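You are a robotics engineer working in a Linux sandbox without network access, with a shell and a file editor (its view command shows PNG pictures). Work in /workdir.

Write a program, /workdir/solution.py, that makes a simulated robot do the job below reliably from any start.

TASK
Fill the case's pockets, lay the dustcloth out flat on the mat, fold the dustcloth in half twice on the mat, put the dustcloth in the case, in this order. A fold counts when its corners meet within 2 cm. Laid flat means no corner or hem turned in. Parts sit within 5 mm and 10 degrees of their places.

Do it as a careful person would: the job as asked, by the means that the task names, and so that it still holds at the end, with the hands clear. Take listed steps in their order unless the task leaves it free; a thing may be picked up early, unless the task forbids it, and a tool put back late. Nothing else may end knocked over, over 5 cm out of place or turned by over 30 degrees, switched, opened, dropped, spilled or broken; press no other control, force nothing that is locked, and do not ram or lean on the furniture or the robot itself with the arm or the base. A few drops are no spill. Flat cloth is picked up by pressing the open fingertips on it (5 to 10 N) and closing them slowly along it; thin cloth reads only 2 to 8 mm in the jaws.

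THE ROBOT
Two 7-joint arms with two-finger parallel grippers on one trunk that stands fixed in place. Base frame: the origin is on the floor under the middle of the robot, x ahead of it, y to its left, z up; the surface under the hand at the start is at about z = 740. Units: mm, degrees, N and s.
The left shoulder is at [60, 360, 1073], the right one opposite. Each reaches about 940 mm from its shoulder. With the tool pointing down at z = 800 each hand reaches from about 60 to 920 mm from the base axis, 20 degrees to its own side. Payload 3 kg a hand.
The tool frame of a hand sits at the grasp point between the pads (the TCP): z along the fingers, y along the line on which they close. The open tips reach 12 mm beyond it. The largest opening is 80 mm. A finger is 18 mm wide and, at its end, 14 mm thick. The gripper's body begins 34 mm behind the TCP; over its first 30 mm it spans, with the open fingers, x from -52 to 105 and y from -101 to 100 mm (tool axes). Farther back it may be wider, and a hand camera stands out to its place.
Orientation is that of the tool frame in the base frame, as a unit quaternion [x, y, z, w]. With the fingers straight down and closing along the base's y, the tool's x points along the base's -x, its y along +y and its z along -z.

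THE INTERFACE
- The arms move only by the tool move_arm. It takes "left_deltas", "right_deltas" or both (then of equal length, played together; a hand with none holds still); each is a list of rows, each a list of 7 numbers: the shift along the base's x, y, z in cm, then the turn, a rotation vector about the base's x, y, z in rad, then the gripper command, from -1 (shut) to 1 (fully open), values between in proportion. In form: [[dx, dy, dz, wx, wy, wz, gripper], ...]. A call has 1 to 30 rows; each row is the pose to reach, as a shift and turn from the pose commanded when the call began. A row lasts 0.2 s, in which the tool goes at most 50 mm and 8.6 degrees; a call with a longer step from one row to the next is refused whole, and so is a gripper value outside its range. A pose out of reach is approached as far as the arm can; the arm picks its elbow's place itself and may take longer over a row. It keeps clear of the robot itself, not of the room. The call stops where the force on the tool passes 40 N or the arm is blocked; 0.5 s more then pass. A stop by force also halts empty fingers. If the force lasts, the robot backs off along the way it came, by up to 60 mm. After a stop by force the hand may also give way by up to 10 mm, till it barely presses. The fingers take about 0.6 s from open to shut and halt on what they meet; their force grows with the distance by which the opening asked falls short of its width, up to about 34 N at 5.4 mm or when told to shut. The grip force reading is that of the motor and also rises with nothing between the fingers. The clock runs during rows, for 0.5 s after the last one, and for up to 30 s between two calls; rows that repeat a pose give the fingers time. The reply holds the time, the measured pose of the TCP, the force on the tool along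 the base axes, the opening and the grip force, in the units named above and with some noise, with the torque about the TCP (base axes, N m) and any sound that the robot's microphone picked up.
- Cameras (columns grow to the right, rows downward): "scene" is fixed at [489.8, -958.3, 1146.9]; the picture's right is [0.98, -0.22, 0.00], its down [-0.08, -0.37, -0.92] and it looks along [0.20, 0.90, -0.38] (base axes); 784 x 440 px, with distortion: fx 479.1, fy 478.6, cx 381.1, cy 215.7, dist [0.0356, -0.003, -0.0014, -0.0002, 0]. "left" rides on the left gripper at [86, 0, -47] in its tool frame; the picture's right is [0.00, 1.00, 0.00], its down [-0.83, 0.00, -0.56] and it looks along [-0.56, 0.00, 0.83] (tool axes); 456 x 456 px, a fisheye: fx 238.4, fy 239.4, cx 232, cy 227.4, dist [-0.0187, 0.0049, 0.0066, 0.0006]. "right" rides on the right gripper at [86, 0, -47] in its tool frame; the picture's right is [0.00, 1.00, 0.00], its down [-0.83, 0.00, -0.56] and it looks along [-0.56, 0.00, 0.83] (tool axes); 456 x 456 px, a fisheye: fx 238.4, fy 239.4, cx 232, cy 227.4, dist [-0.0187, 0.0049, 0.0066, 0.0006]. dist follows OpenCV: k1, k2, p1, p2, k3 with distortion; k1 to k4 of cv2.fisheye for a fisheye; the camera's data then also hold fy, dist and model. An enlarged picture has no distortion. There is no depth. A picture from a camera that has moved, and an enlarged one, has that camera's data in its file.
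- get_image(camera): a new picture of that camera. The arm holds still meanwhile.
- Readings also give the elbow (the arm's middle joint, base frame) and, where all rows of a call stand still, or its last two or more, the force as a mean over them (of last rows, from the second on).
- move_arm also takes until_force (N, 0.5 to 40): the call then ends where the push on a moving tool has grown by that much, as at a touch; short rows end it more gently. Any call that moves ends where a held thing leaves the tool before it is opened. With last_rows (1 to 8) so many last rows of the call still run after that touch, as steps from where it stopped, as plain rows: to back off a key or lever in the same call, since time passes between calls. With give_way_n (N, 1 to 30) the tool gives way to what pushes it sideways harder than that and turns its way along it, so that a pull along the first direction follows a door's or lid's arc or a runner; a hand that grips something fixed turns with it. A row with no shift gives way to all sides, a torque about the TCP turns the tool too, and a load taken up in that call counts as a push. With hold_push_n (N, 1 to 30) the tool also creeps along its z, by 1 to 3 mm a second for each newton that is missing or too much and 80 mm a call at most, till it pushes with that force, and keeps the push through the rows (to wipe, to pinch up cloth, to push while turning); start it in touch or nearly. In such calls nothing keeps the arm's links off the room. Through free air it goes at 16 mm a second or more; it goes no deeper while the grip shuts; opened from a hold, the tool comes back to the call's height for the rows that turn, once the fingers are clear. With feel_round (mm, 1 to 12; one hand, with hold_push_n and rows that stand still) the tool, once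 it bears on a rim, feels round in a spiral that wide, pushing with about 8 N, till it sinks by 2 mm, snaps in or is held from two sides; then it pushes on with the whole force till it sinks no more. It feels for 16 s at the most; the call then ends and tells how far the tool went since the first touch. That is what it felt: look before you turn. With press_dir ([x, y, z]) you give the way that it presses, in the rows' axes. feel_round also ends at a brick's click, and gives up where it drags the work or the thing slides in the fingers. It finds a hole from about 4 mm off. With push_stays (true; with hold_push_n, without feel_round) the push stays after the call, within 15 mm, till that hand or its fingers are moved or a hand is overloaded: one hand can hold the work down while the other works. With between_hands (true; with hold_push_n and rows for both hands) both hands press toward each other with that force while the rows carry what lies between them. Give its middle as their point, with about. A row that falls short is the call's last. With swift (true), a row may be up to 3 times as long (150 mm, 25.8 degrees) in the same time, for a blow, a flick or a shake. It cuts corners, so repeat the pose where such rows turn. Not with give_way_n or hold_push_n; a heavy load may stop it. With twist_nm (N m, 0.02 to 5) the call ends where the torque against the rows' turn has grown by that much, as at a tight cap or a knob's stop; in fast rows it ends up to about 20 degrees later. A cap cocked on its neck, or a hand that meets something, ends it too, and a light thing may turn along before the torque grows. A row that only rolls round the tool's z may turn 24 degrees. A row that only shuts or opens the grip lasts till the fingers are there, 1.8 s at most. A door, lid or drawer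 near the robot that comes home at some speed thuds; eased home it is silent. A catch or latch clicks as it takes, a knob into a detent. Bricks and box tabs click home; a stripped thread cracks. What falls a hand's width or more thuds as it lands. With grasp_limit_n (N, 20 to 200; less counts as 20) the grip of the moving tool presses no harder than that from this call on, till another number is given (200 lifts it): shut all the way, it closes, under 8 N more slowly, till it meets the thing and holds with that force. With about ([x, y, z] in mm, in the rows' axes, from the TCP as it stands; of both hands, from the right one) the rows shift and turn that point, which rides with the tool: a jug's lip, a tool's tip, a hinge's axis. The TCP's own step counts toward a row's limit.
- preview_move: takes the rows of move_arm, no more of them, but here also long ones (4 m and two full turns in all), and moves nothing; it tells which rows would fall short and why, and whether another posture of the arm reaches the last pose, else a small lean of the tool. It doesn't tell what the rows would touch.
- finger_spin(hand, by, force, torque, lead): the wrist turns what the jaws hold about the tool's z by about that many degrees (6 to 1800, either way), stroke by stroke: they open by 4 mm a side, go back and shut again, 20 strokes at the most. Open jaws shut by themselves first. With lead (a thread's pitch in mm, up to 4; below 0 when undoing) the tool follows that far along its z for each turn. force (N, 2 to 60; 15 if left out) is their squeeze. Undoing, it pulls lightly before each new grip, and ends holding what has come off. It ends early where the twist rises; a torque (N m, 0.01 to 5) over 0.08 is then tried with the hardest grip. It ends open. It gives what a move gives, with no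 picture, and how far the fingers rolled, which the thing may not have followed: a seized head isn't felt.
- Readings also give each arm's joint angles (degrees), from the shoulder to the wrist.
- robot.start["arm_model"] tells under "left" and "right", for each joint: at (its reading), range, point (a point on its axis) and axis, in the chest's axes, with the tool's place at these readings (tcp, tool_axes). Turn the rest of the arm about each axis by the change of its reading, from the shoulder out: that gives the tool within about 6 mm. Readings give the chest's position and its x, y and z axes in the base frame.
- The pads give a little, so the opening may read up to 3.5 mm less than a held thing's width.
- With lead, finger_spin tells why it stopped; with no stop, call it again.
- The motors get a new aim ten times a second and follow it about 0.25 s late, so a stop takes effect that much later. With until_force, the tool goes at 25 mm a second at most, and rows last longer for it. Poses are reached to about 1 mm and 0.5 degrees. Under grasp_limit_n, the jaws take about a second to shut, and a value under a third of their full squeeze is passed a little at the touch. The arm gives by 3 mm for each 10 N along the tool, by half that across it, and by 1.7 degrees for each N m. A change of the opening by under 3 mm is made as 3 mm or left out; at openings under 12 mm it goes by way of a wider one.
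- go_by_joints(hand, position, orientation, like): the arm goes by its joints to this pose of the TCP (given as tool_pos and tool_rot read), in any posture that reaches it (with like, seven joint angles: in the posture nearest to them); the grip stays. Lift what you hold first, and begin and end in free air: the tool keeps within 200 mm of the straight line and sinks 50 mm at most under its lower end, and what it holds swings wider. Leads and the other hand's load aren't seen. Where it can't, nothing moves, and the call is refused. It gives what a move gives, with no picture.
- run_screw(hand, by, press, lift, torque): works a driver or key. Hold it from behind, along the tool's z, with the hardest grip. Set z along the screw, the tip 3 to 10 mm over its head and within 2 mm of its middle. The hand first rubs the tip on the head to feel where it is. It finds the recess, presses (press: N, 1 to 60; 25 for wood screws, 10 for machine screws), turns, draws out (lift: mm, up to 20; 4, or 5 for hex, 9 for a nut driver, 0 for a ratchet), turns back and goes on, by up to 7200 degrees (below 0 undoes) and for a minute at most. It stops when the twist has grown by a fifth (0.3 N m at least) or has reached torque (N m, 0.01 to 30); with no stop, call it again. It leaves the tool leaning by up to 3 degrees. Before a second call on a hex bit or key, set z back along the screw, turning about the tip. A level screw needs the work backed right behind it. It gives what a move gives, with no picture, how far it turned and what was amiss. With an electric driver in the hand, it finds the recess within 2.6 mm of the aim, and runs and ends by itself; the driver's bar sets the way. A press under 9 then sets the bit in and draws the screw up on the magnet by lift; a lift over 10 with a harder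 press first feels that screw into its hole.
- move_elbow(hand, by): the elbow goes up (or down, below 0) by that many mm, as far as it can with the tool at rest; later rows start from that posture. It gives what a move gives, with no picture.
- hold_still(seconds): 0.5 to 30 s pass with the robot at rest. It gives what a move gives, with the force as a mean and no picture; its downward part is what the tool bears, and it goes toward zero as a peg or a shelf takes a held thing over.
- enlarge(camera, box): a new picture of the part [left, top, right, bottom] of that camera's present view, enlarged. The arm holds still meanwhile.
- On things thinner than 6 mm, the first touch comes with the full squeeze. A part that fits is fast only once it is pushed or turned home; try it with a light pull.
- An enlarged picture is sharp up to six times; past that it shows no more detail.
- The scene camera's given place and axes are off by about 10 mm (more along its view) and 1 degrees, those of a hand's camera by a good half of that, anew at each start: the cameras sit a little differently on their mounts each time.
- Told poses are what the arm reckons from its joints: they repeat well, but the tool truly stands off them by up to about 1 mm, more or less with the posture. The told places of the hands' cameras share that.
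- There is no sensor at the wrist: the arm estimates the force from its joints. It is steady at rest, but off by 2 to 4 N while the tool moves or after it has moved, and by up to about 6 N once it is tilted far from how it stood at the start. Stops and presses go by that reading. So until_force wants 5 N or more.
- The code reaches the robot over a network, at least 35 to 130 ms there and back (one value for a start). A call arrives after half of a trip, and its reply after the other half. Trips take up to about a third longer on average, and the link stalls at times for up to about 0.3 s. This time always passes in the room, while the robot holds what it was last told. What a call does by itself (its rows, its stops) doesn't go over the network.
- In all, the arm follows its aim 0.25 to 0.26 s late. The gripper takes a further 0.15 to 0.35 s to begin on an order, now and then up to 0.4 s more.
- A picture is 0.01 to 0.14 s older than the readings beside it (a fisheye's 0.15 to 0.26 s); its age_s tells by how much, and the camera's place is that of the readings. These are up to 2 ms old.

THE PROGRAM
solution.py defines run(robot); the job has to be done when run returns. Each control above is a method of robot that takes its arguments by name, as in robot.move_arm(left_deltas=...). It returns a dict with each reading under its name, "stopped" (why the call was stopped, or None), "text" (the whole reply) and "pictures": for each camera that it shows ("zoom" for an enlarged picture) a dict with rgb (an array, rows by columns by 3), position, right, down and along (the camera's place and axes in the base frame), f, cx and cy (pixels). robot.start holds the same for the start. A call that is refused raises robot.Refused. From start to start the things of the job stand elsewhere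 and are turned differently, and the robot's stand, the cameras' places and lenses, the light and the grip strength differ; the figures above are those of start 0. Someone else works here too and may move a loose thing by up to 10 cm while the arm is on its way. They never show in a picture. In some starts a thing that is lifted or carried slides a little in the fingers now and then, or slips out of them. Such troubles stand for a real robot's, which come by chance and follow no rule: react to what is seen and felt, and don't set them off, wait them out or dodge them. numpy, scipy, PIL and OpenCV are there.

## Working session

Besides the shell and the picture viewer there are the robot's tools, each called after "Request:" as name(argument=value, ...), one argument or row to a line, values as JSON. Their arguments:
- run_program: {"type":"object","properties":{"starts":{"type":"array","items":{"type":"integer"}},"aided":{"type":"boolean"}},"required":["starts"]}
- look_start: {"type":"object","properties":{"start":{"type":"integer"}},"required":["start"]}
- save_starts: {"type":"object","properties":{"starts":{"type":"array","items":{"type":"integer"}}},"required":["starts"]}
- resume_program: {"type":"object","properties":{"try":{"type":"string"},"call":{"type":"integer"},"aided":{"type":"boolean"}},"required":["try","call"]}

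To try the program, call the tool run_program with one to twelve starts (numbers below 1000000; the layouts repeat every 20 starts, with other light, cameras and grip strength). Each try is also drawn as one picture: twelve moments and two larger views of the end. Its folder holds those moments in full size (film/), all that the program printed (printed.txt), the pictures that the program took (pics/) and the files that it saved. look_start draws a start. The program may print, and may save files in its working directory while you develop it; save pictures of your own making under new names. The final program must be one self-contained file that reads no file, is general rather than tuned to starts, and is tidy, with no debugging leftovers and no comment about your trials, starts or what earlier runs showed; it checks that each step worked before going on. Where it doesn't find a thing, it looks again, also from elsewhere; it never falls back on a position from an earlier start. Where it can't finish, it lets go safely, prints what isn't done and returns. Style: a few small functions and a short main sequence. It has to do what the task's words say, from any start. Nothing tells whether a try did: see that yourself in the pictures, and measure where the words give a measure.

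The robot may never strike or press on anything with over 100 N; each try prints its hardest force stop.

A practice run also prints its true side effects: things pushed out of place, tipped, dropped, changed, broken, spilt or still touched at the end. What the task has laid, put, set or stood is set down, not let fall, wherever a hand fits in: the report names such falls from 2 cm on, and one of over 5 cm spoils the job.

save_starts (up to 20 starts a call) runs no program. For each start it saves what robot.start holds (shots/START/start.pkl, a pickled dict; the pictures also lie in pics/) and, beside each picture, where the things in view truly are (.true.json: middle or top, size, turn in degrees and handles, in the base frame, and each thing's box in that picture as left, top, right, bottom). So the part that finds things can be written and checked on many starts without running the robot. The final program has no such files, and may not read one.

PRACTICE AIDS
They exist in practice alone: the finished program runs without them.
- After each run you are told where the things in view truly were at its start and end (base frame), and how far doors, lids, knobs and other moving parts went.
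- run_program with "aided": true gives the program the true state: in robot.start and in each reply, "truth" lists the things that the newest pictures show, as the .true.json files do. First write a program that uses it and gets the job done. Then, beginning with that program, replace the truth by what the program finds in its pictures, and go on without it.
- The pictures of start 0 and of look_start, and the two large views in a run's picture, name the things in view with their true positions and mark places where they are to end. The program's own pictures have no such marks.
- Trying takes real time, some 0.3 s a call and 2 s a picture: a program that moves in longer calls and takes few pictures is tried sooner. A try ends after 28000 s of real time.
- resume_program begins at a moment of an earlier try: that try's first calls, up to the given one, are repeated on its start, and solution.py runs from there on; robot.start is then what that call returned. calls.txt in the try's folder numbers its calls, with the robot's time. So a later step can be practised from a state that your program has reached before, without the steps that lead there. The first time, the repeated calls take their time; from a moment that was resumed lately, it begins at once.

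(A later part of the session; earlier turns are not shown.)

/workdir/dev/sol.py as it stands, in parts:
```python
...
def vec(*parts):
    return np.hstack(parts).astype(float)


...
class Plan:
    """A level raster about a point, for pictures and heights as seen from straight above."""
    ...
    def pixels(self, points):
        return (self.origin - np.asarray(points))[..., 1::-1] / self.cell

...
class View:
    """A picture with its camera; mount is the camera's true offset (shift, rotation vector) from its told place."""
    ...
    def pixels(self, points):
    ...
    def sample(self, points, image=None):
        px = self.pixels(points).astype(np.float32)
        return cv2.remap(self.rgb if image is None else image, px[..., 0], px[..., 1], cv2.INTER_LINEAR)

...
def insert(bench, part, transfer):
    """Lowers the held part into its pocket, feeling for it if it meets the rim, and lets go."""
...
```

```bash
cd /workdir && cat dev/src/20_things.py
```

```text
# ---------------------------------------------------------------- the things and how they look

TABLE_Z = 740.0
MAT_SIZE, MAT_THICKNESS = (360, 420), 2.0
CASE_SIZE, POCKET_DEPTH = (350, 250, 46), 14.0
BAY_MIDDLE, BAY_SIZE = vec(-74, 0, 4), (192, 240)


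def tinted(middle, spread, least_saturation):
    """A test for a hue; a strictness above 1 asks for more saturation."""
    return lambda hue, saturation, value, strictness=1: (
        (np.abs(wrap(hue - middle)) < spread) & (saturation > least_saturation * strictness))


def white(hue, saturation, value, strictness=1):
    return (saturation < 0.22) & (value > 0.5 + 0.8 * strictness)


table_green = tinted(130, 45, 0.11)
case_blue = tinted(212, 25, 0.2)
pocket_yellow = tinted(44, 24, 0.3)
STRICTNESS = 1, 1.35, 1.8


@dataclass(eq=False)
class Part:
    """A part as it stands in its pocket, from the middle of its foot: shape has the colour, rest has not."""
    name: str
    colour: object
    shape: np.ndarray
    grip_height: float
    pocket_at: tuple
    pocket: np.ndarray
    rest: np.ndarray = None

    @property
    def body(self):
        return self.shape if self.rest is None else np.vstack([self.shape, self.rest])

    @property
    def is_round(self):
        return len(self.pocket) > 8


BOTTLE = Part("thread lock bottle", tinted(0, 13, 0.3), rings((13, 0), (13, 48)), 46,
              (143, 12), rings((14.5, 0)), rings((6, 58), (2, 80)))
POT = Part("grease pot", white, rings((23, 40), (22, 42)), 33, (137, 85), rings((24.5, 0)), rings((22, 0)))
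DRIVER = Part("short screwdriver", tinted(133, 25, 0.27),
              turn(30).apply(rings((11, 35), (16.5, 43), (16.5, 82), (11, 90), sides=6)), 70,
              (140.5, -70), rings((4, 0)), rings((1, 0), (2.7, 5)))
WAX = Part("wax stick", tinted(21, 11, 0.35), rings((10.5, 0), (10.5, 61), (9.5, 62)), 50, (62, 6), rings((12, 0)))
BOX = Part("bit box", tinted(49, 16, 0.28), np.vstack([block(34, 67, 26), block(31, 70, 26), block(31, 67, 28)]), 25,
           (62, -71.5), block(37, 73, 0))
TAPE = Part("tape roll", tinted(220, 18, 0.24), rings((27, 0), (27, 25)), 23, (62, 78.5), rings((28.5, 0)))
PARTS = BOTTLE, POT, DRIVER, BOX, WAX, TAPE
COMPASS = heading(np.arange(0, 360, 10))


def blobs(mask, least=20):
    outlines, _ = cv2.findContours(cv2.morphologyEx(mask.astype(np.uint8), cv2.MORPH_OPEN, disc(1)),
                                   cv2.RETR_EXTERNAL, cv2.CHAIN_APPROX_NONE)
    return [outline[:, 0] for outline in outlines if cv2.contourArea(outline) > least]


def reach_gaps(view, points, outline, level):
    """By how much the points' silhouette reaches beyond an outline on that level, in each compass direction."""
    shadow = view.at + (points - view.at) * ((level - view.at[2]) / (points[:, 2:] - view.at[2]))
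    return (shadow @ COMPASS.T).max(0) - (outline @ COMPASS.T).max(0)


def fit_silhouette(view, shape, guess, outline_px):
    """Slides and turns a shape about the vertical till its silhouette fits an outline. Gives its pose and the misfit."""
    middle = guess(shape.mean(0))
    outline = view.on_level(outline_px, middle[2])
    start = (outline.min(0) + outline.max(0)) / 2

    def moved(x):
        return Pose(start + vec(x[:2], 0), turn(x[2])) * Pose(guess.at - middle, guess.rot)

    def gaps(x):
        return reach_gaps(view, moved(x)(shape), outline, middle[2]) + x[3]

    fit = np.zeros(4)
    for scale in (3, 0.6):
        fit = least_squares(lambda x: vec(gaps(x), x[2] / 60, 3 * x[3]), fit, loss="cauchy", f_scale=scale,
                            x_scale=[1, 1, 3, 1], max_nfev=25).x
    return moved(fit), np.abs(gaps(fit)).mean() + abs(fit[3]) / 3


def stances(part, z, long_way):
    """The poses in which a part may rest on a level, given the bearing of its silhouette's long side."""
    rots = [] if part is DRIVER else [turn(long_way + 90)]
    if part in (BOTTLE, DRIVER, WAX):
        rots.append(turn(long_way, 90))
    return [Pose((z - rot.apply(part.body)[:, 2].min()) * UP, rot) for rot in rots]


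def is_upright(pose):
    return pose.rot.apply(UP)[2] > 0.7


def tip_first(view, part, pose):
    """The pose of a lying part, turned end for end if its bright tip shows at the other end."""
    middle, tip = part.shape.mean(0), part.rest.mean(0)
    other = pose * Pose(2 * middle, turn(0, 0, 180))
    line = np.linspace(0.75 * tip + 0.25 * middle, tip, 12)[None]
    return max(pose, other, key=lambda p: view.sample(p(line)).min(-1).mean())


def find_part(view, part, z, near=None, hidden=False):
    """The pose of the part, resting at height z, that best fits a blob of its colour, or None."""
    colours, fits = view.colours(), []
    for strictness in STRICTNESS:
        for outline in blobs(part.colour(*colours, strictness) & ~np.asarray(hidden)):
            middle, sides, angle = cv2.minAreaRect(np.float32(view.on_level(outline, z + 20)[:, :2]))
            if 15 < min(sides) and max(sides) < 130 and (near is None or norm(near[:2] - middle) < 40):
                for stance in stances(part, z, angle + 90 * (sides[1] > sides[0])):
                    pose, misfit = fit_silhouette(view, part.shape, stance, outline)
                    fits.append((misfit + 0.5 * (not is_upright(pose) and part is not DRIVER), pose))
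    misfit, pose = min(fits, key=lambda fit: fit[0], default=(np.inf, None))
    say("find", part.name, len(fits), misfit, pose and pose.at, pose and pose.yaw)
    if misfit > 2.2:
        return None
    return pose if part.rest is None or is_upright(pose) else tip_first(view, part, pose)


def find_pocket(view, part, expected):
    """The pose of the part's empty pocket, if the view shows it near the expected one."""
    hue, saturation, value = view.colours()
    yellow_rim = Pose(expected.at - (part is POT) * POCKET_DEPTH * UP, expected.rot)
    fits = [fit_silhouette(view, part.pocket, yellow_rim, outline) for strictness in STRICTNESS
            for outline in blobs(pocket_yellow(hue, saturation, value, strictness) | (part is DRIVER) & (value < 0.5))
            if norm(view.on_level(outline, expected.at[2]).mean(0) - expected.at) < 20]
    pose, misfit = min(fits, key=lambda fit: fit[1], default=(None, np.inf))
    say("pocket", part.name, len(fits), misfit, pose and pose.at, pose and pose.yaw, "expected", expected.at)
    if misfit > 1.2:
        return None
    return Pose(vec(pose.at[:2], expected.at[2]), expected.rot if part.is_round else pose.rot)


def match_pattern(plan, evidence, pattern, yaws):
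    """The pose on a plan that best lays a pattern over the evidence, both being lists of signed images, and its score."""
    best = -np.inf, None
    for yaw in yaws:
        patch = Plan(vec(0, 0, 0), 300, 300, plan.cell)
        score = sum(cv2.filter2D(np.float32(image), -1, np.float32(kernel / np.abs(kernel).sum()), borderType=cv2.BORDER_CONSTANT)
                    for image, kernel in zip(evidence, pattern(patch, turn(yaw))))
        _, top, _, px = cv2.minMaxLoc(score)
        best = max(best, (top / len(evidence), Pose(plan.world(px), turn(yaw))), key=lambda item: item[0])
    return best[::-1]


def signed(view, plan, colour):
    """+1 where the plan has the colour, -1 where it has not, 0 where it isn't seen."""
    return (2.0 * colour(*view.colours(plan)) - 1) * view.clear(plan.points)


def with_rim(mask, width):
    return grown(mask, -1) * 1.0 - (grown(mask, width) & ~grown(mask, 1))


def find_mat(view):
    def pattern(patch, rot):
        inside = patch.footprint(rot.apply(block(*MAT_SIZE, 0)))
        return [-with_rim(inside, 6) * ~grown(inside, -10)]

    plan = Plan(vec(760, 0, TABLE_Z + MAT_THICKNESS), 420, 700, 3)
    pose, score = match_pattern(plan, [signed(view, plan, table_green)], pattern, np.arange(-20, 21, 2))
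    return pose if score > 0.45 else None


def find_case(view):
    """The case's pose, with the origin in the middle of its underside."""
    def pattern(patch, rot):
        pockets = np.any([patch.footprint(rot.apply(part.pocket + vec(part.pocket_at, 0))) for part in PARTS], 0)
        outside = patch.footprint(rot.apply(block(*CASE_SIZE)))
        bay = patch.footprint(rot.apply(block(*BAY_SIZE, 0) + BAY_MIDDLE))
        return with_rim(pockets, 4), with_rim(bay, 8) * ~grown(bay, -10), -with_rim(outside, 5) * ~grown(outside, -6)

    plan = Plan(vec(760, -100, TABLE_Z + CASE_SIZE[2]), 420, 700, 2.5)
    evidence = [signed(view, plan, colour) for colour in (pocket_yellow, case_blue, table_green)]
    pose, score = match_pattern(plan, evidence, pattern, np.arange(-40, 41, 4))
    pose, score = match_pattern(plan, evidence, pattern, pose.yaw + np.arange(-3, 4))
    return Pose(pose.at - CASE_SIZE[2] * UP, pose.rot) if score > 0.35 else None
```

```bash
cd /workdir && cat dev/src/30_bench.py
```

```text
# ---------------------------------------------------------------- the bench

def hand_points(opening):
    """Points on the outside of a hand, in its tool frame."""
    fingers = [lattice([-9, 0, 9], [side * (opening / 2 + out)], [z])
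               for side in (1, -1) for out, z in ((0, 12), (7, 12), (14, 12), (14, -8), (21, -20), (28, -30))]
    across = np.linspace(-100, 100, 26)
    return np.vstack([*fingers, lattice([-22, -11, 0, 11, 22], across, [-34]), lattice([-32, 32], across, [-60, -80, -100]),
                      lattice([-52, -40], [-16, 0, 16], [-35, -55, -78]), lattice([70, 88, 105], [-15, 0, 15], [-34, -50]),
                      rings((45, -110), (45, -150), (50, -200)), rings((45, -110), sides=12) - [45, 45, 0]])


class Bench:
    """Where things were last seen."""

    plan = Plan(vec(780, 0, TABLE_Z), 390, 780, 3)

    def __init__(self, rig):
        self.rig, self.mat, self.case, self.parts = rig, None, None, {}
        self.cloth = np.zeros(self.plan.shape, bool)

    @property
    def foam_z(self):
        return self.case.at[2] + CASE_SIZE[2]

    def pocket(self, part):
        return self.case * Pose(vec(part.pocket_at, CASE_SIZE[2]), turn(0))

    def heights(self, margin, without=None):
        """The lowest level at which a hand keeps a margin from everything, over the whole plan."""
        heights = np.full(self.plan.shape, self.mat.at[2] + 1)
        leaflet = self.mat.at[2] + 1.3 * (self.plan.points[..., 0] - self.mat.at[0] - MAT_SIZE[0] / 2 - 15)
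        case, bay = (self.plan.footprint(self.case(box)) for box in (block(*CASE_SIZE), block(*BAY_SIZE, 0) + BAY_MIDDLE))
        tops = [(case, self.case(BAY_MIDDLE)[2] + 1), (case & ~bay, self.foam_z + 1.5), (self.cloth, TABLE_Z + 65)]
        for part, pose in self.parts.items():
            if part is not without:
                tops.append((self.plan.footprint(pose(part.body)), pose(part.body)[:, 2].max() + margin * 0.7))
        for footprint, top in tops:
            heights = np.maximum(heights, top * grown(footprint, margin / self.plan.cell))
        return np.maximum(heights, leaflet)

    def overlap(self, heights, points):
        """By how much the points would have to rise to be clear of the heights."""
        px = np.clip(np.round(self.plan.pixels(points)).astype(int), 0, np.array(self.plan.shape[::-1]) - 1)
        return (heights[px[:, 1], px[:, 0]] - points[:, 2]).max()

    def travel(self, hand, goal, load=np.zeros((0, 3)), without=None):
        """Takes a hand and its load up, across and down to a waypoint, or as far down as is clear."""
        heights, points = self.heights(15, without), np.vstack([hand_points(max(hand.reading("width"), goal[6])), load])
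        way = np.linspace(hand.here, goal, 25)
        floors = [w[2] + 10 + self.overlap(heights, Pose(w[:3], tool_turn(w[3:6]))(points)) for w in way]
        start, end = way[0].copy(), goal.copy()
        start[2], end[2] = np.maximum([start[2], end[2]], max(floors))
        start[6], goal = hand.opening, vec(goal[:2], max(goal[2], floors[-1]), goal[3:])
        return self.rig.move({hand: [start, end, goal]})


def parking(hand):
    return hand.waypoint(vec(450, 330 * hand.side, 1080), (180, 0, 0), FULL_OPENING)


def first_look(bench):
    """Finds the mat and the case, and from the mat's grey the colour cast of each camera."""
    rig = bench.rig
    rig.move({hand: [hand.toward(vec(hand.pose.at[:2], max(hand.pose.at[2], 1000)), opening=FULL_OPENING)] for hand in rig.hands})
    for x, shift, z in ((600, 0, 1100), (620, -120, 1150), (620, 120, 1150), (540, 0, 1200)):
        rig.move({hand: [hand.waypoint(vec(x, 230 * hand.side + shift, z), (180, 0, 0))] for hand in rig.hands})
        views = {hand: hand.look() for hand in rig.hands}
        bench.mat = find_mat(views[rig.right]) or find_mat(views[rig.left])
        if bench.mat:
            spots = bench.mat(lattice(range(-150, 150, 5), range(-180, 180, 5), [0]))
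            for hand, view in views.items():
                hand.grey = view.grey = np.median(view.sample(spots[None])[0][view.clear(spots)], 0).astype(np.float32)
            bench.case = find_case(views[rig.right])
            if bench.case:
                return
    raise Trouble("the mat and the case were not found")


def calibrate(bench):
    """Measures how the hand cameras sit, from views of the bench at several places and attitudes."""
    rig, middle = bench.rig, bench.mat.at + 20 * UP
    views = {hand: [] for hand in rig.hands}
    for distance in (250, 290):
        for x, y, facing, lean in ((20, -110, 180, 0), (20, 110, 180, 0), (-90, 0, 180, 10), (0, 0, 90, -12),
                                   (-90, 0, 80, 30), (30, 110, 10, 5), (30, -110, 10, 5), (70, 0, 10, 38)):
            rig.move({hand: [hand.gazing(middle + [x, y + 290 * hand.side, 0], distance, (facing * hand.side, lean, 0))]
                      for hand in rig.hands})
            for hand in rig.hands:
                views[hand].append(hand.look())
        mounts = [fit_mount(views[hand], Plan(middle + [80, 290 * hand.side, 0], 340, 400, 1.0)) for hand in rig.hands]
        say("mounts", *[m if m is None else vec(m[:3], np.degrees(m[3:]) * 10) for m in mounts])
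        if all(mount is not None for mount in mounts):
            rig.left.mount, rig.right.mount = mounts
            return views
    raise Trouble("the hand cameras could not be calibrated")


def survey(bench, hand, target, distance=350):
    bench.travel(hand, hand.gazing(target, distance, (10 * hand.side, 12, 0)))
    return hand.look()
```

```bash
cd /workdir && cat dev/src/40_parts.py
```

```text
# ---------------------------------------------------------------- filling the pockets

@dataclass
class Transfer:
    """How a hand takes a part and where it lets go: held is the part's pose in the tool frame."""
    hand: Hand
    held: Pose
    target: Pose
    width: float

    @property
    def opening(self):
        return min(self.width + 22, FULL_OPENING)

    def waypoint(self, pose, rise=0.0):
        tool = pose * self.held.inverse()
        return self.hand.waypoint(tool.at + rise * UP, attitude_of(tool.rot))


def grips(part, pose):
    at = pose(part.grip_height * UP)
    if is_upright(pose):
        facings, leans = pose.yaw + np.arange(0, 360, 15 if part.is_round else 90), (20, 30, 10, 0, 40)
    else:
        at[2] = max(at[2] + 3, pose(part.body)[:, 2].min() + 18)
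        facings, leans = bearing(pose.rot.apply(-UP)) + np.array([0, 180]), (45, -20, 25, 0)
    return [Pose(at, tool_turn((facing, lean, 0))) for lean in leans for facing in facings]


def seat_depth(part):
    return 35 if part is DRIVER else POCKET_DEPTH


def seats(bench, part):
    pocket = bench.pocket(part)
    return [pocket * Pose(-seat_depth(part) * UP, turn(yaw)) for yaw in range(0, 360, 15 if part.is_round else 180)]


def plan_transfer(bench, hand, part, pose, targets, may_drop=0.0):
    """The handiest way to take the part to one of the target poses without touching anything else, or None."""
    def strain(tool):
        facing, lean, _ = attitude_of(tool.rot)
        return abs(wrap(facing - bearing(tool.at - hand.shoulder) - 15 * hand.side)) / 3 + abs(lean - 20)

    def possible(tool, opening, slack):
        return hand.reaches(tool.at, attitude_of(tool.rot)) and bench.overlap(heights, tool(hand_points(opening))) <= slack

    for margin in (15, 6):
        heights = bench.heights(margin, without=part)
        for grip in sorted(grips(part, pose), key=strain):
            held = grip.inverse() * pose
            transfer = Transfer(hand, held, None, np.ptp(held(part.body)[:, 1]))
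            if possible(grip, transfer.opening, 0):
                for transfer.target in sorted(targets, key=lambda target: strain(target * held.inverse())):
                    if possible(transfer.target * held.inverse(), min(transfer.width + 12, FULL_OPENING), may_drop):
                        return transfer
    return None


def plan_filling(bench, part, pose):
    return plan_transfer(bench, bench.rig.right, part, pose, seats(bench, part), 15 if part is DRIVER else 8)


def plan_shift(bench, part):
    """A move of the part to a free spot on the mat from which it can be put in its pocket."""
    pose, heights = bench.parts[part], bench.heights(24, without=part)
    spots = bench.mat(lattice(range(-140, 60, 30), range(-170, 150, 30), [0]))
    for spot in sorted(spots, key=lambda spot: norm(spot - pose.at) + norm(spot - bench.rig.right.shoulder)):
        for way in (-30, -140, 170) if not is_upright(pose) else (0,):
            rot = turn(way - bearing(pose.rot.apply(-UP))) if not is_upright(pose) else turn(-pose.yaw)
            target = Pose(spot, rot) * Pose(-vec(pose(part.body).mean(0)[:2], pose(part.body)[:, 2].min()), turn(0)) * pose
            if bench.overlap(heights, target(part.body)) < 2 and plan_filling(bench, part, target):
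                yaws = range(0, 360, 30) if part.is_round and is_upright(pose) else (0,)
                for hand in bench.rig.hands[::-1]:
                    transfer = plan_transfer(bench, hand, part, pose, [target * Pose(0 * UP, turn(yaw)) for yaw in yaws])
                    if transfer:
                        return transfer
    return None


def over(hand, point, attitude):
    """The waypoint that has the camera straight above a point."""
    attitude = attitude[0], max(attitude[1], 10), 0
    return hand.waypoint(point + 150 * UP - tool_turn(attitude).apply(LENS), attitude)


def surroundings(points, margin=14):
    return np.vstack([points + margin * way for way in COMPASS[::9]])


def case_in_view(bench, view):
    return filled_hull(view.rgb.shape, view.pixels(bench.case(lattice(range(-175, 176, 25), (-125, 125), (0, 46)))))


def locate_parts(bench, parts):
    """Looks for the parts on and around the mat, from further places as long as any is missing."""
    missing = list(parts)
    for shift in ((-40, 0), (-110, 130), (-110, -130), (60, 130), (60, -130)):
        view = survey(bench, bench.rig.right, bench.mat.at + vec(shift, 0))
        for part in list(missing):
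            pose = find_part(view, part, bench.mat.at[2], hidden=case_in_view(bench, view))
            if pose and view.clear(pose(part.body)).all():
                bench.parts[part] = pose
                missing.remove(part)
        if not missing:
            break
    for part in missing:
        bench.parts.pop(part, None)


def locate_pocket(bench, part, attitude, load=np.zeros((0, 3))):
    """Looks straight down into the part's pocket and puts the case's known place right by it."""
    hand = bench.rig.right
    for _ in range(3):
        expected = bench.pocket(part)
        bench.travel(hand, over(hand, expected.at, attitude), load, without=part if len(load) else None)
        pocket = find_pocket(hand.look(surroundings(expected(part.pocket), 20)), part, expected)
        if pocket:
            bench.case = Pose(pocket.at, pocket.rot) * Pose(-vec(part.pocket_at, CASE_SIZE[2]), turn(0))
            if norm(pocket.at - expected.at) < 8:
                return True
        else:
            bench.travel(hand, hand.gazing(bench.case.at + [60, 0, 0], 380, attitude), load)
            bench.case = find_case(hand.look()) or bench.case
    return False


def holds(transfer):
    return transfer.width - 8 < transfer.hand.reading("width") < transfer.width + 3


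def take(bench, part, transfer):
    """Looks at the part from straight above and grips it. Tells whether it is in the hand."""
    hand, pose = transfer.hand, bench.parts[part]
    floor = pose(part.body)[:, 2].min()
    bench.travel(hand, over(hand, pose(part.shape.mean(0)), transfer.waypoint(pose)[3:6]))
    seen = find_part(hand.look(surroundings(pose(part.body))), part, floor, near=pose(part.shape.mean(0)))
    if not seen or norm(seen.at - pose.at) > 12:
        return False
    if is_upright(pose):
        seen.rot = turn(pose.yaw + (0 if part.is_round else wrap(seen.yaw - pose.yaw, 180)))
    else:
        seen.rot = turn(wrap(bearing(seen.rot.apply(UP)) - bearing(pose.rot.apply(UP)))) * pose.rot
    bench.parts[part], grip = seen, transfer.waypoint(seen)
    say("take", part.name, seen.at, truth(part.name) and truth(part.name)["centre"], grip)
    bench.travel(hand, vec(grip[:6], transfer.opening))
    if hand.go(grip[:3], grip[3:6], until_force=12) and hand.go(grip[:3], grip[3:6]):
        bench.rig.play({hand: [hand.toward(opening=0)] * 3})
        transfer.held = hand.pose.inverse() * seen
        say("gripped", hand.reading("width"), transfer.width, hand.pose.at - grip[:3], hand.reading("contact_force"))
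        transfer.held.at[1] -= transfer.held(part.shape.mean(0))[1]
        if holds(transfer):
            hand.look()
            return True
    let_go(transfer, transfer.opening)
    return False


def let_go(transfer, opening=None):
    hand = transfer.hand
    opening = opening or min(transfer.width + 12, FULL_OPENING)
    hand.rig.move({hand: [hand.toward(opening=opening)] * 3 + [hand.toward(hand.pose.at + 45 * UP, opening=opening)]}, speed=20)


def set_down(bench, part, transfer):
    hand, goal = transfer.hand, transfer.waypoint(transfer.target, -1)
    bench.travel(hand, goal, transfer.held(part.body), without=part)
    if holds(transfer):
        hand.go(goal[:3], goal[3:6], until_force=6)
    let_go(transfer)
    bench.parts[part] = transfer.target


def insert(bench, part, transfer):
    """Lowers the held part into its pocket, feeling for it if it meets the rim, and lets go."""
    hand, rig, load = transfer.hand, bench.rig, transfer.held(part.body)
    yaw = transfer.target.yaw - bench.case.yaw
    if part is not DRIVER and not locate_pocket(bench, part, transfer.waypoint(transfer.target)[3:6], load):
        return False
    seat = bench.pocket(part) * Pose(-seat_depth(part) * UP, turn(yaw))
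    above, goal = transfer.waypoint(seat, seat_depth(part) + 5), transfer.waypoint(seat)
    goal[2] += max(bench.overlap(bench.heights(6, part), (seat * transfer.held.inverse())(hand_points(transfer.width + 12))), 0)
    bench.travel(hand, above, load, without=part)
    rig.move({hand: [above] * 2}, speed=10)
    hand.look()
    if not holds(transfer):
        return False
    hand.go(above[:3], above[3:6])
    hand.go(goal[:3], goal[3:6], until_force=8)
    depth = bench.foam_z - (hand.pose * transfer.held).at[2]
    say("insert", part.name, "depth", depth, "aimed", seat_depth(part) - (goal[2] - transfer.waypoint(seat)[2]), hand.pose.at - goal[:3], hand.reading("contact_force"), goal)
    if depth < 3.5:
        rig.play({hand: [hand.toward()] * 2}, hold_push_n=8, feel_round=5, press_dir=[0, 0, -1])
        say("felt", hand.pose.at - goal[:3], rig.readings["text"][:200])
        hand.go(vec(hand.pose.at[:2], goal[2]), until_force=8)
        depth = bench.foam_z - (hand.pose * transfer.held).at[2]
    if depth < 3.5:
        return False
    let_go(transfer)
    bench.parts[part] = seat
    return True


def fill_pocket(bench, part, loose):
    for _ in range(6):
        locate_parts(bench, loose)
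        if part not in bench.parts:
            continue
        filling = plan_filling(bench, part, bench.parts[part])
        transfer = filling or plan_shift(bench, part)
        say("plan", part.name, bool(filling), transfer and transfer.hand.name, transfer and transfer.waypoint(bench.parts[part]), transfer and transfer.waypoint(transfer.target))
        if transfer is None:
            return False
        if filling and part is DRIVER and not locate_pocket(bench, part, (-10, 25, 0)):
            continue
        if transfer.hand is bench.rig.left:
            bench.travel(bench.rig.right, parking(bench.rig.right))
        try:
            if take(bench, part, transfer):
                if filling and insert(bench, part, transfer):
                    return True
                transfer.target = bench.parts[part] if filling else transfer.target
                set_down(bench, part, transfer)
        except Mishap as mishap:
            say("mishap", mishap)
            if holds(transfer):
                transfer.target = bench.parts[part]
                set_down(bench, part, transfer)
            else:
                let_go(transfer)
        if transfer.hand is bench.rig.left:
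            bench.travel(bench.rig.left, parking(bench.rig.left))
    return False


def fill_pockets(bench):
    bench.travel(bench.rig.left, parking(bench.rig.left))
    loose = list(PARTS)
    for part in 2 * PARTS:
        if part in loose and fill_pocket(bench, part, loose):
            loose.remove(part)
    if loose:
        raise Trouble("not in its pocket: " + ", ".join(part.name for part in loose))
```

```bash
cd /workdir && cat dev/debug.py dev/build.py dev/x2.py dev/xp.py dev/last.sh; cat /tmp/t.py
```

```text
# ======== DEV RECORDER
import pickle as _pk, time as _time
def _log(*a):
    with open('log.txt', 'a') as f: print(*a, file=f)
MAX_CALLS, MAX_REAL = 900, 1500
class _Rec:
    def __init__(s, robot):
        s._r = robot; s.start = robot.start; s.Refused = robot.Refused; s.shots = []; s.last = robot.start; s.n = 0; s.count = 0; s.t0 = _time.time(); s.tag = ''; s.truth = robot.start.get('truth')
    def __getattr__(s, name):
        f = getattr(s._r, name)
        def g(**k):
            if s.count > MAX_CALLS or _time.time() - s.t0 > MAX_REAL: raise SystemExit('dev limit')
            s.count += 1
            r = f(**k); s.n += 1
            if 'left_tool_pos' in r: s.last = r
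            if r.get('truth'): s.truth = r['truth']
            if r.get('stopped') and 'as was asked' not in r['stopped']: _log('   [stop]', s.n, r['stopped'][:70])
            if 'sound' in r.get('text', '') or 'short' in r.get('text', ''): _log('   [text]', s.n, [l[:10]+l[-75:] for l in r['text'].split('\n') if 'sound' in l or 'short' in l])
            for c, p in r.get('pictures', {}).items():
                p = dict(p); p['cam'] = k.get('camera'); p['tag'] = f'c{s.n} {s.tag}'; p['truth'] = r.get('truth'); p['call'] = s.n
                p['read'] = {a: b for a, b in s.last.items() if a not in ('pictures', 'text', 'arm_model', 'truth')}
                p['mount'] = getattr(_RIG[0], k.get('camera'), None).mount.copy() if _RIG and k.get('camera') in ('left', 'right') else None
                s.shots.append(p)
            return r
        return g
_RIG = []
_rig_init = Rig.__init__
def _init(self, robot):
    _rig_init(self, robot); _RIG[:] = [self]
Rig.__init__ = _init
def say(*a):
    r = _RIG[0].robot
    _log(f"[{r.n} t{r.last['time']}]", *[np.round(x, 1) if isinstance(x, (np.ndarray, float)) else x for x in a])
def truth(name):
    for t in _RIG[0].robot.truth or []:
        if t['name'] == name: return t
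np.set_printoptions(suppress=True, linewidth=200)
def _wrap(fn):
    def run(robot):
        rec = _Rec(robot); t0 = _time.time()
        try: fn(rec)
        finally:
            _pk.dump(rec.shots, open('shots.pkl', 'wb')); _log('real', round(_time.time() - t0), 'cpu', round(_time.process_time()))
    return run
import glob as _glob
def checkpoint(bench, name='cp', **extra):
    rig = bench.rig; rig.rest(0.5); r = rig.robot
    state = dict(time=r.last['time'], pos=vec(r.last['left_tool_pos'], r.last['right_tool_pos']), call=r.n, lens={c: dict(p) for c, p in r.start['pictures'].items()},
                 hands={h.name: (h.mount, h.grey, h.opening) for h in rig.hands}, mat=(bench.mat.at, bench.mat.rot.as_quat()), case=(bench.case.at, bench.case.rot.as_quat()),
                 parts={p.name: (q.at, q.rot.as_quat()) for p, q in bench.parts.items()}, extra=extra)
    _pk.dump(state, open(f'{name}_{r.n}.pkl', 'wb')); say('CHECKPOINT', name, r.n)
def restore(robot):
    best = None
    for f in _glob.glob('/workdir/runs/*/cp*.pkl'):
        s = _pk.load(open(f, 'rb'))
        d = abs(s['time'] - robot.start['time']) + norm(s['pos'] - vec(robot.start['left_tool_pos'], robot.start['right_tool_pos']))
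        if best is None or d < best[0]: best = d, s, f
    d, s, f = best; _log('restored', f, d)
    robot.start = dict(robot.start, pictures=s['lens']); robot.n = s['call']
    bench = Bench(Rig(robot)); P = lambda a: Pose(a[0], Rotation.from_quat(a[1]))
    for h in bench.rig.hands: h.mount, h.grey, h.opening = s['hands'][h.name]
    bench.mat, bench.case = P(s['mat']), P(s['case'])
    bench.parts = {p: P(s['parts'][p.name]) for p in PARTS if p.name in s['parts']}
    bench.extra = s['extra']
    return bench
def tcloth():
    t = truth('dustcloth')
    return t and (np.array(t['own_corners']), t.get('lies_open'))
def scene():
    _RIG[0].robot.get_image(camera='scene')
import sys,glob,re
src=''.join(open(f).read().rstrip('\n')+'\n\n\n' for f in sorted(glob.glob('/workdir/dev/src/*.py'))).rstrip('\n')+'\n'
open('/workdir/dev/sol.py','w').write(src+'\n\nif "say" not in globals():\n    def say(*a): pass\n')
if len(sys.argv)>1 and sys.argv[1]=='final':
    src=re.sub(r'^ *say\(.*\n','',src,flags=re.M)
else:
    src+=open('/workdir/dev/debug.py').read()
    if len(sys.argv)>1: src+='\n'+open(sys.argv[1]).read()
    src+='\nrun = _wrap(run)\n'
compile(src,'solution.py','exec')
open('/workdir/solution.py','w').write(src)
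def run(robot):
    bench=Bench(Rig(robot))
    first_look(bench); say(bench.mat.at,bench.case.at,bench.case.yaw)
    calibrate(bench)
    checkpoint(bench,'cpa')
    try: fill_pockets(bench)
    except Trouble as e: say(e)
    survey(bench,bench.rig.right,bench.case.at+[80,0,0],250)
    bench.travel(bench.rig.right,parking(bench.rig.right))
    checkpoint(bench,'cpb')
MAX_CALLS, MAX_REAL = 200, 600
def pinch(hand, point, attitude, opening=30, press=2.0, rows=10, push=7, floor=742, last=0):
    rig=hand.rig; h=hand
    tip=tool_turn(attitude).apply([0,0,12]); l=np.radians(attitude[1])
    w=hand.waypoint(vec(point[:2]-tip[:2],floor+0.6+12*np.cos(l)+9*abs(np.sin(l))),attitude,opening)
    far=norm(h.pose.at[:2]-w[:2])>10
    rig.move({h:[vec(w[:2],max(h.pose.at[2],w[2]+(60 if far else 12)),w[3:]),w+vec(0,0,12,0,0,0,0)]})
    h.go(w[:3]-4*UP,w[3:6],until_force=5,speed=1.5); z=h.pose.at[2]
    h.go(h.pose.at-press*UP,speed=0.7); f=h.reading('contact_force')[2]; t=rig.readings['time']
    try: rig.play({h:[h.toward(h.pose.at+vec(0.05*(k%2+1),0,0),opening=o) for k,o in enumerate([*np.linspace(opening,last,rows),0,0,0])]},**(dict(hold_push_n=push,press_dir=[0,0,-1]) if push else {}))
    except Mishap: say('MISHAP')
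    t=rig.readings['time']-t; z1=h.pose.at[2]; f1=h.reading('contact_force')[2]; h.go(h.pose.at+8*UP,speed=4)
    say('pinch',h.name,point[:2],attitude,(opening,press,rows,push,last),'touch',z-w[2],f,'end',z1-w[2],f1,'dt',t,'WIDTH',h.reading('width'))
    return h.reading('width')>0.6
def tc():
    t=tcloth(); return t and (t[0].astype(int).tolist(),t[1])
def top(rig,z=380):
    L,R=rig.hands
    rig.move({h:[h.toward(h.pose.at+60*UP)] for h in rig.hands})
    rig.move({R:[R.gazing(vec(730,-20,742),z,(0,20,0))],L:[L.waypoint(vec(500,330,1050),(0,0,0))]}); v=R.look(vec(730,-20,742)+block(340,420,0)); say(tc()); return v
def release(rig,hands,away=None):
    rig.move({h:[h.toward(opening=30)]*2+[h.toward(h.pose.at+40*UP+(away[h] if away else 0),opening=30)] for h in hands},speed=10)
#!/bin/bash
# usage: last.sh "[idx]" cols size  -> log of the newest run and contact sheet /tmp/a.png
cd /workdir; d=$(ls -d runs/* | tail -1); echo $d; head -${N:-60} $d/log.txt | cut -c1-240; rm -f /tmp/a.png; [ -n "$1" ] && python3 dev/sheet.py $d/shots.pkl "$1" ${2:-4} ${3:-400}; true
import sys,pickle; sys.path.insert(0,'/workdir/dev')
from sol import *
import sol
np.set_printoptions(suppress=True,precision=1,linewidth=200)
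class R: 
    start={'chest position':[0,0,1073]}
for dy in (0,100):
  for yaw in (-30,-50,-70,-92,60,150):
    b=Bench(Rig(R())); b.mat=Pose(vec(745,-50+dy,742),turn(0)); b.case=Pose(vec(750,-410+dy,740),turn(0))
    for p in (BOTTLE,POT): b.parts[p]=seats(b,p)[0]
    pose=Pose(vec(680,-60+dy,742),turn(yaw+180-90))*stances(DRIVER,0,90)[0]
    b.parts[DRIVER]=pose
    t=plan_filling(b,DRIVER,pose)
    print(dy,round(bearing(pose.rot.apply(-UP))), t and (t.waypoint(pose),t.waypoint(t.target), round(b.overlap(b.heights(6,DRIVER),(t.target*t.held.inverse())(hand_points(45))),1)))
```

View /workdir/start0/pics/000_scene.png

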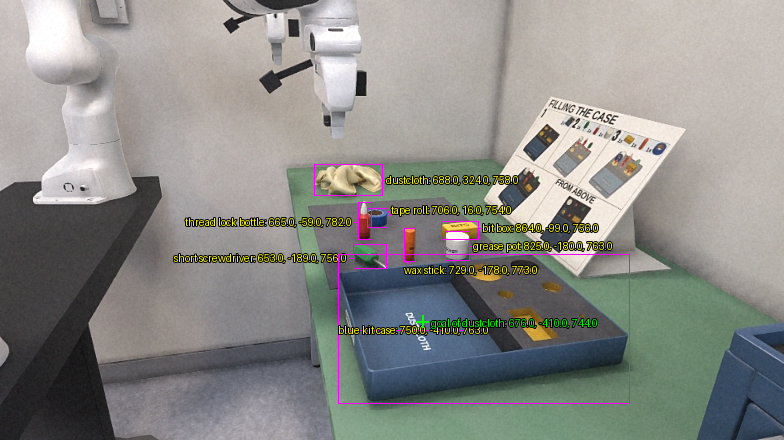

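```bash
cd /workdir && cat dev/x3.py | tail -30; ls runs/023_start4 runs/023_start4/film runs/023_start4/pics; cat runs/023_start4/log.txt | cut -c1-220; cat dev/sheet.py; nproc; free -g; ls shots | head -30; cat shots/0/*.true.json | head -c 3000
```

```text
    rig.move({h:[vec(w[:2],max(h.pose.at[2],w[2]+(60 if far else 12)),w[3:]),w+vec(0,0,12,0,0,0,0)]})
    h.go(w[:3]-4*UP,w[3:6],until_force=5,speed=1.5); z=h.pose.at[2]
    h.go(h.pose.at-press*UP,speed=0.7); f=h.reading('contact_force')[2]; t=rig.readings['time']
    try: rig.play({h:[h.toward(h.pose.at+vec(0.05*(k%2+1),0,0),opening=o) for k,o in enumerate([*np.linspace(opening,last,rows),0,0,0])]},**(dict(hold_push_n=push,press_dir=[0,0,-1]) if push else {}))
    except Mishap: say('MISHAP')
    t=rig.readings['time']-t; z1=h.pose.at[2]; f1=h.reading('contact_force')[2]; h.go(h.pose.at+8*UP,speed=4)
    say('pinch',h.name,point[:2],attitude,(opening,press,rows,push,last),'touch',z-w[2],f,'end',z1-w[2],f1,'dt',t,'WIDTH',h.reading('width'))
    return h.reading('width')>0.6
def tc():
    t=tcloth(); return t and (t[0].astype(int).tolist(),t[1])
def top(rig,z=380):
    L,R=rig.hands
    rig.move({h:[h.toward(h.pose.at+60*UP)] for h in rig.hands})
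    rig.move({R:[R.gazing(vec(730,-20,742),z,(0,20,0))],L:[L.waypoint(vec(500,330,1050),(0,0,0))]}); v=R.look(vec(730,-20,742)+block(340,420,0)); say(tc()); return v
def release(rig,hands,away=None):
    rig.move({h:[h.toward(opening=30)]*2+[h.toward(h.pose.at+40*UP+(away[h] if away else 0),opening=30)] for h in hands},speed=10)
def run(robot):
    bench=restore(robot); rig=bench.rig; L,R=rig.hands
    for op,inset in ((46,5),(54,10)):
        if pinch(L,vec(603,212,742)+inset*heading(-70.),(110,0,0),op): break
    for op,inset in ((46,26),(54,30)):
        if pinch(R,vec(807,-70,742)+inset*heading(166.),(-14,15,0),op): break
    L.look(); R.look()
    rig.move({L:[L.toward(vec(630,180,900),(100,0,0)),L.toward(vec(720,130,1080),(90,0,0))],R:[R.toward(vec(760,-85,900),(-45,0,0)),R.toward(vec(720,-170,1080),(-90,0,0))]},speed=20)
    rig.rest(1.0); scene(); say(tc(),L.reading('width'),R.reading('width'),L.reading('contact_force'),R.reading('contact_force'))
    checkpoint(bench,'cpx')
    rig.move({h:[h.waypoint(vec(860,y,1060),(90*h.side,0,-30*h.side)),h.waypoint(vec(860,y,990),(90*h.side,0,-30*h.side)),h.waypoint(vec(610,y,760),(110*h.side,0,0))] for h,y in ((L,130),(R,-170))},speed=20)
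    scene(); say(tc())
    release(rig,rig.hands); top(rig)
    checkpoint(bench,'cpx')
runs/023_start4:
calls.txt
cpx_267.pkl
cpx_275.pkl
film
film.png
log.txt
pics
printed.txt
shots.pkl
solution.py

runs/023_start4/film:
00_362s.png
01_362s.png
02_381s.png
03_381s.png
04_406s.png
05_406s.png
06_407s.png
07_407s.png
08_415s.png
09_415s.png
10_425s.png
11_425s.png

runs/023_start4/pics:
303_left.json
303_left.png
304_right.json
304_right.png
308_scene.json
308_scene.png
311_scene.json
311_scene.png
316_zoom.json
316_zoom.png
restored /workdir/runs/018_start4/cpx_245.pkl 0.33166247903548857
   [stop] 249 stopped in row 2 (left hand): the force on the tool passed its limit a
[249 t372.7] MISHAP
[250 t373.7] pinch left [604.7 207.3] (110, 0, 0) (46, 2.0, 10, 7, 0) touch -2.4 6.0 end -2.4 1.5 dt 1.2 WIDTH 0.0
   [stop] 254 stopped in row 5 (left hand): the force on the tool passed its limit a
[254 t381.5] MISHAP
[255 t382.9] pinch left [606.4 202.6] (110, 0, 0) (54, 2.0, 10, 7, 0) touch -2.3 6.5 end -2.4 3.7 dt 2.5 WIDTH 1.7
[260 t399.9] pinch right [781.8 -63.7] (-14, 15, 0) (46, 2.0, 10, 7, 0) touch 1.4 5.4 end 1.0 7.0 dt 7.5 WIDTH 2.0
[266 t407.1] ([[717, 133, 800], [677, -198, 831], [719, -183, 1082], [720, 127, 1084]], 0.19) 1.7 2.0 [-0.2 -0.4  0.2] [ 2.3 -1.6 -0.2]
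[267 t408.3] CHECKPOINT cpx 267
[269 t414.8] ([[883, 137, 743], [821, -208, 743], [605, -182, 762], [611, 127, 765]], 0.79)
[274 t423.3] ([[883, 137, 743], [821, -208, 743], [583, -169, 743], [591, 126, 743]], 0.8)
[275 t424.5] CHECKPOINT cpx 275
real 92 cpu 1
import sys,pickle,numpy as np,cv2
def sheet(ims,out,cols=3,size=None,labels=None):
    if size: ims=[cv2.resize(i,(int(i.shape[1]*size/i.shape[0]),size),interpolation=cv2.INTER_AREA) for i in ims]
    if size: ims=[i[:,max(0,(i.shape[1]-size)//2):][:,:size] for i in ims]
    h=max(i.shape[0] for i in ims); w=max(i.shape[1] for i in ims)
    rows=(len(ims)+cols-1)//cols
    W=np.zeros((rows*h,cols*w,3),np.uint8)
    for k,i in enumerate(ims):
        if i.ndim==2: i=np.dstack([i]*3)
        i=np.ascontiguousarray(i).astype(np.uint8)
        if labels: cv2.putText(i,str(labels[k]),(3,14),cv2.FONT_HERSHEY_SIMPLEX,0.5,(255,0,255),1,cv2.LINE_AA)
        W[k//cols*h:k//cols*h+i.shape[0],k%cols*w:k%cols*w+i.shape[1]]=i
    cv2.imwrite(out,W[...,::-1])
if __name__=='__main__':
    S=pickle.load(open(sys.argv[1],'rb'))
    idx=eval(sys.argv[2]) if len(sys.argv)>2 and sys.argv[2]!='all' else range(len(S))
    sheet([S[i]['rgb'] for i in idx],'/tmp/a.png',int(sys.argv[3]) if len(sys.argv)>3 else 3,int(sys.argv[4]) if len(sys.argv)>4 else None,[f"{i} {S[i].get('tag','')}" for i in idx])
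2
               total        used        free      shared  buff/cache   available
Mem:               3           0           3           0           0           3
Swap:              0           0           0
0
1
10
11
12
13
14
15
16
17
18
19
2
3
4
5
6
7
8
9cat: 'shots/0/*.true.json': No such file or directory
```

View /workdir/runs/023_start4/film.png

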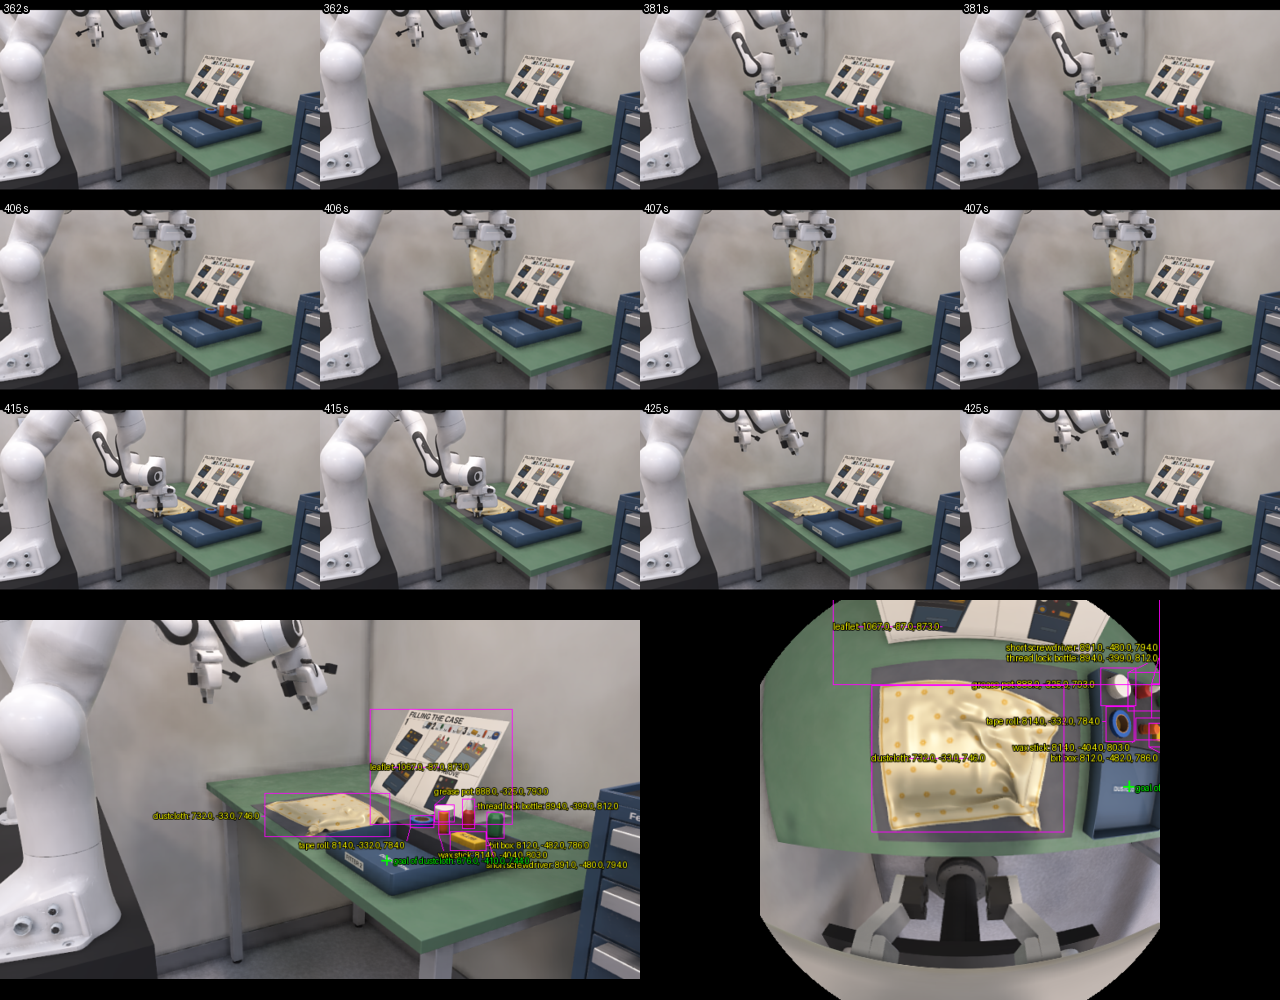

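View /workdir/runs/023_start4/pics/316_zoom.png

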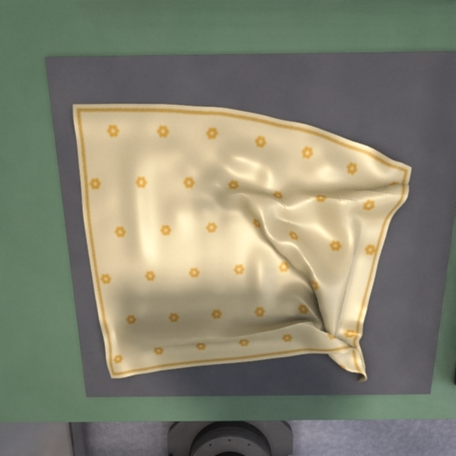

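```bash
cd /workdir && find shots/0 -type f | head; cat shots/0/pics/*scene*.true.json | python3 -c "
import json,sys
d=json.load(sys.stdin)
for t in (d if isinstance(d,list) else d.get('things',d)): print(json.dumps(t)[:700])"
```

```text
shots/0/start.pkl
shots/0/pics/000_scene.png
shots/0/pics/000_left.json
shots/0/pics/000_left.png
shots/0/pics/000_scene.json
shots/0/pics/000_scene.true.json
shots/0/pics/000_right.true.json
shots/0/pics/000_right.png
shots/0/pics/000_left.true.json
shots/0/pics/000_right.json
{"name": "grease pot", "centre": [825.0, -180.0, 763.0], "size": [46.0, 46.0, 42.0], "yaw": -66.0, "tilt": 0, "foot_top_z": [742.0, 784.0], "box": [445, 231, 469, 260]}
{"name": "thread lock bottle", "centre": [665.0, -59.0, 782.0], "size": [26.0, 26.0, 80.0], "yaw": 81.0, "tilt": 0, "foot_top_z": [742.0, 822.0], "box": [358, 202, 371, 239]}
{"name": "tape roll", "centre": [706.0, 16.0, 754.0], "size": [54.0, 54.0, 25.0], "yaw": 122.0, "tilt": 0, "foot_top_z": [742.0, 767.0], "box": [367, 208, 387, 227]}
{"name": "wax stick", "centre": [729.0, -178.0, 773.0], "size": [21.0, 21.0, 62.0], "yaw": 35.0, "tilt": 0, "foot_top_z": [742.0, 804.0], "box": [404, 228, 415, 261]}
{"name": "bit box", "centre": [864.0, -99.0, 756.0], "size": [70.0, 34.0, 28.0], "yaw": 4.0, "tilt": 0, "foot_top_z": [742.0, 770.0], "box": [441, 221, 478, 239]}
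{"name": "short screwdriver", "centre": [653.0, -189.0, 756.0], "size": [33.0, 29.0, 90.0], "yaw": -157.0, "tilt": 90, "foot_top_z": [742.0, 771.0], "box": [353, 244, 386, 268]}
{"name": "dustcloth", "centre": [688.0, 324.0, 758.0], "corners": [[696.0, 211.0, 752.0], [797.0, 342.0, 745.0], [727.0, 460.0, 750.0], [596.0, 329.0, 741.0]], "top_z": 801.0, "own_corners": [[596.0, 329.0, 741.0], [684.0, 242.0, 741.0], [751.0, 237.0, 741.0], [733.0, 454.0, 741.0]], "lies_open": 0.28, "box": [314, 164, 382, 195]}
{"name": "mat", "top": [745.0, -50.0, 742.0], "size": [420.0, 360.0], "yaw": -90.0}
{"name": "case", "top": [676.0, -410.0, 744.0], "size": [240.0, 192.0], "yaw": -90.0}
{"name": "blue kit case", "centre": [750.0, -410.0, 763.0], "size": [250.0, 350.0, 46.0], "yaw": -90.0, "tilt": 0, "foot_top_z": [740.0, 786.0], "box": [338, 254, 629, 403]}
```

```bash
cd /workdir
cat > /tmp/m.py <<'E'
import sys,pickle; sys.path.insert(0,'/workdir/dev')
from sol import *
S=pickle.load(open('/workdir/runs/023_start4/shots.pkl','rb'))
p=S[-1]; v=View(p,p['mount'])
plan=Plan(vec(740,-30,743),220,240,0.5)
im=v.sample(plan.points)
for c in p['truth']:
    if c['name']=='dustcloth':
        print(c)
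        for q in c['own_corners']: cv2.circle(im,tuple(int(a) for a in plan.pixels(q)),4,(255,0,0),1)
cv2.imwrite('/tmp/a.png',im[...,::-1])
E
python3 /tmp/m.py
```

```text
{'name': 'dustcloth', 'centre': [732.0, -33.0, 746.0], 'corners': [[821.0, -208.0, 743.0], [883.0, 137.0, 743.0], [591.0, 126.0, 743.0], [583.0, -169.0, 743.0]], 'top_z': 769.0, 'own_corners': [[883.0, 137.0, 743.0], [821.0, -208.0, 743.0], [583.0, -169.0, 743.0], [591.0, 126.0, 743.0]], 'lies_open': 0.8}
```

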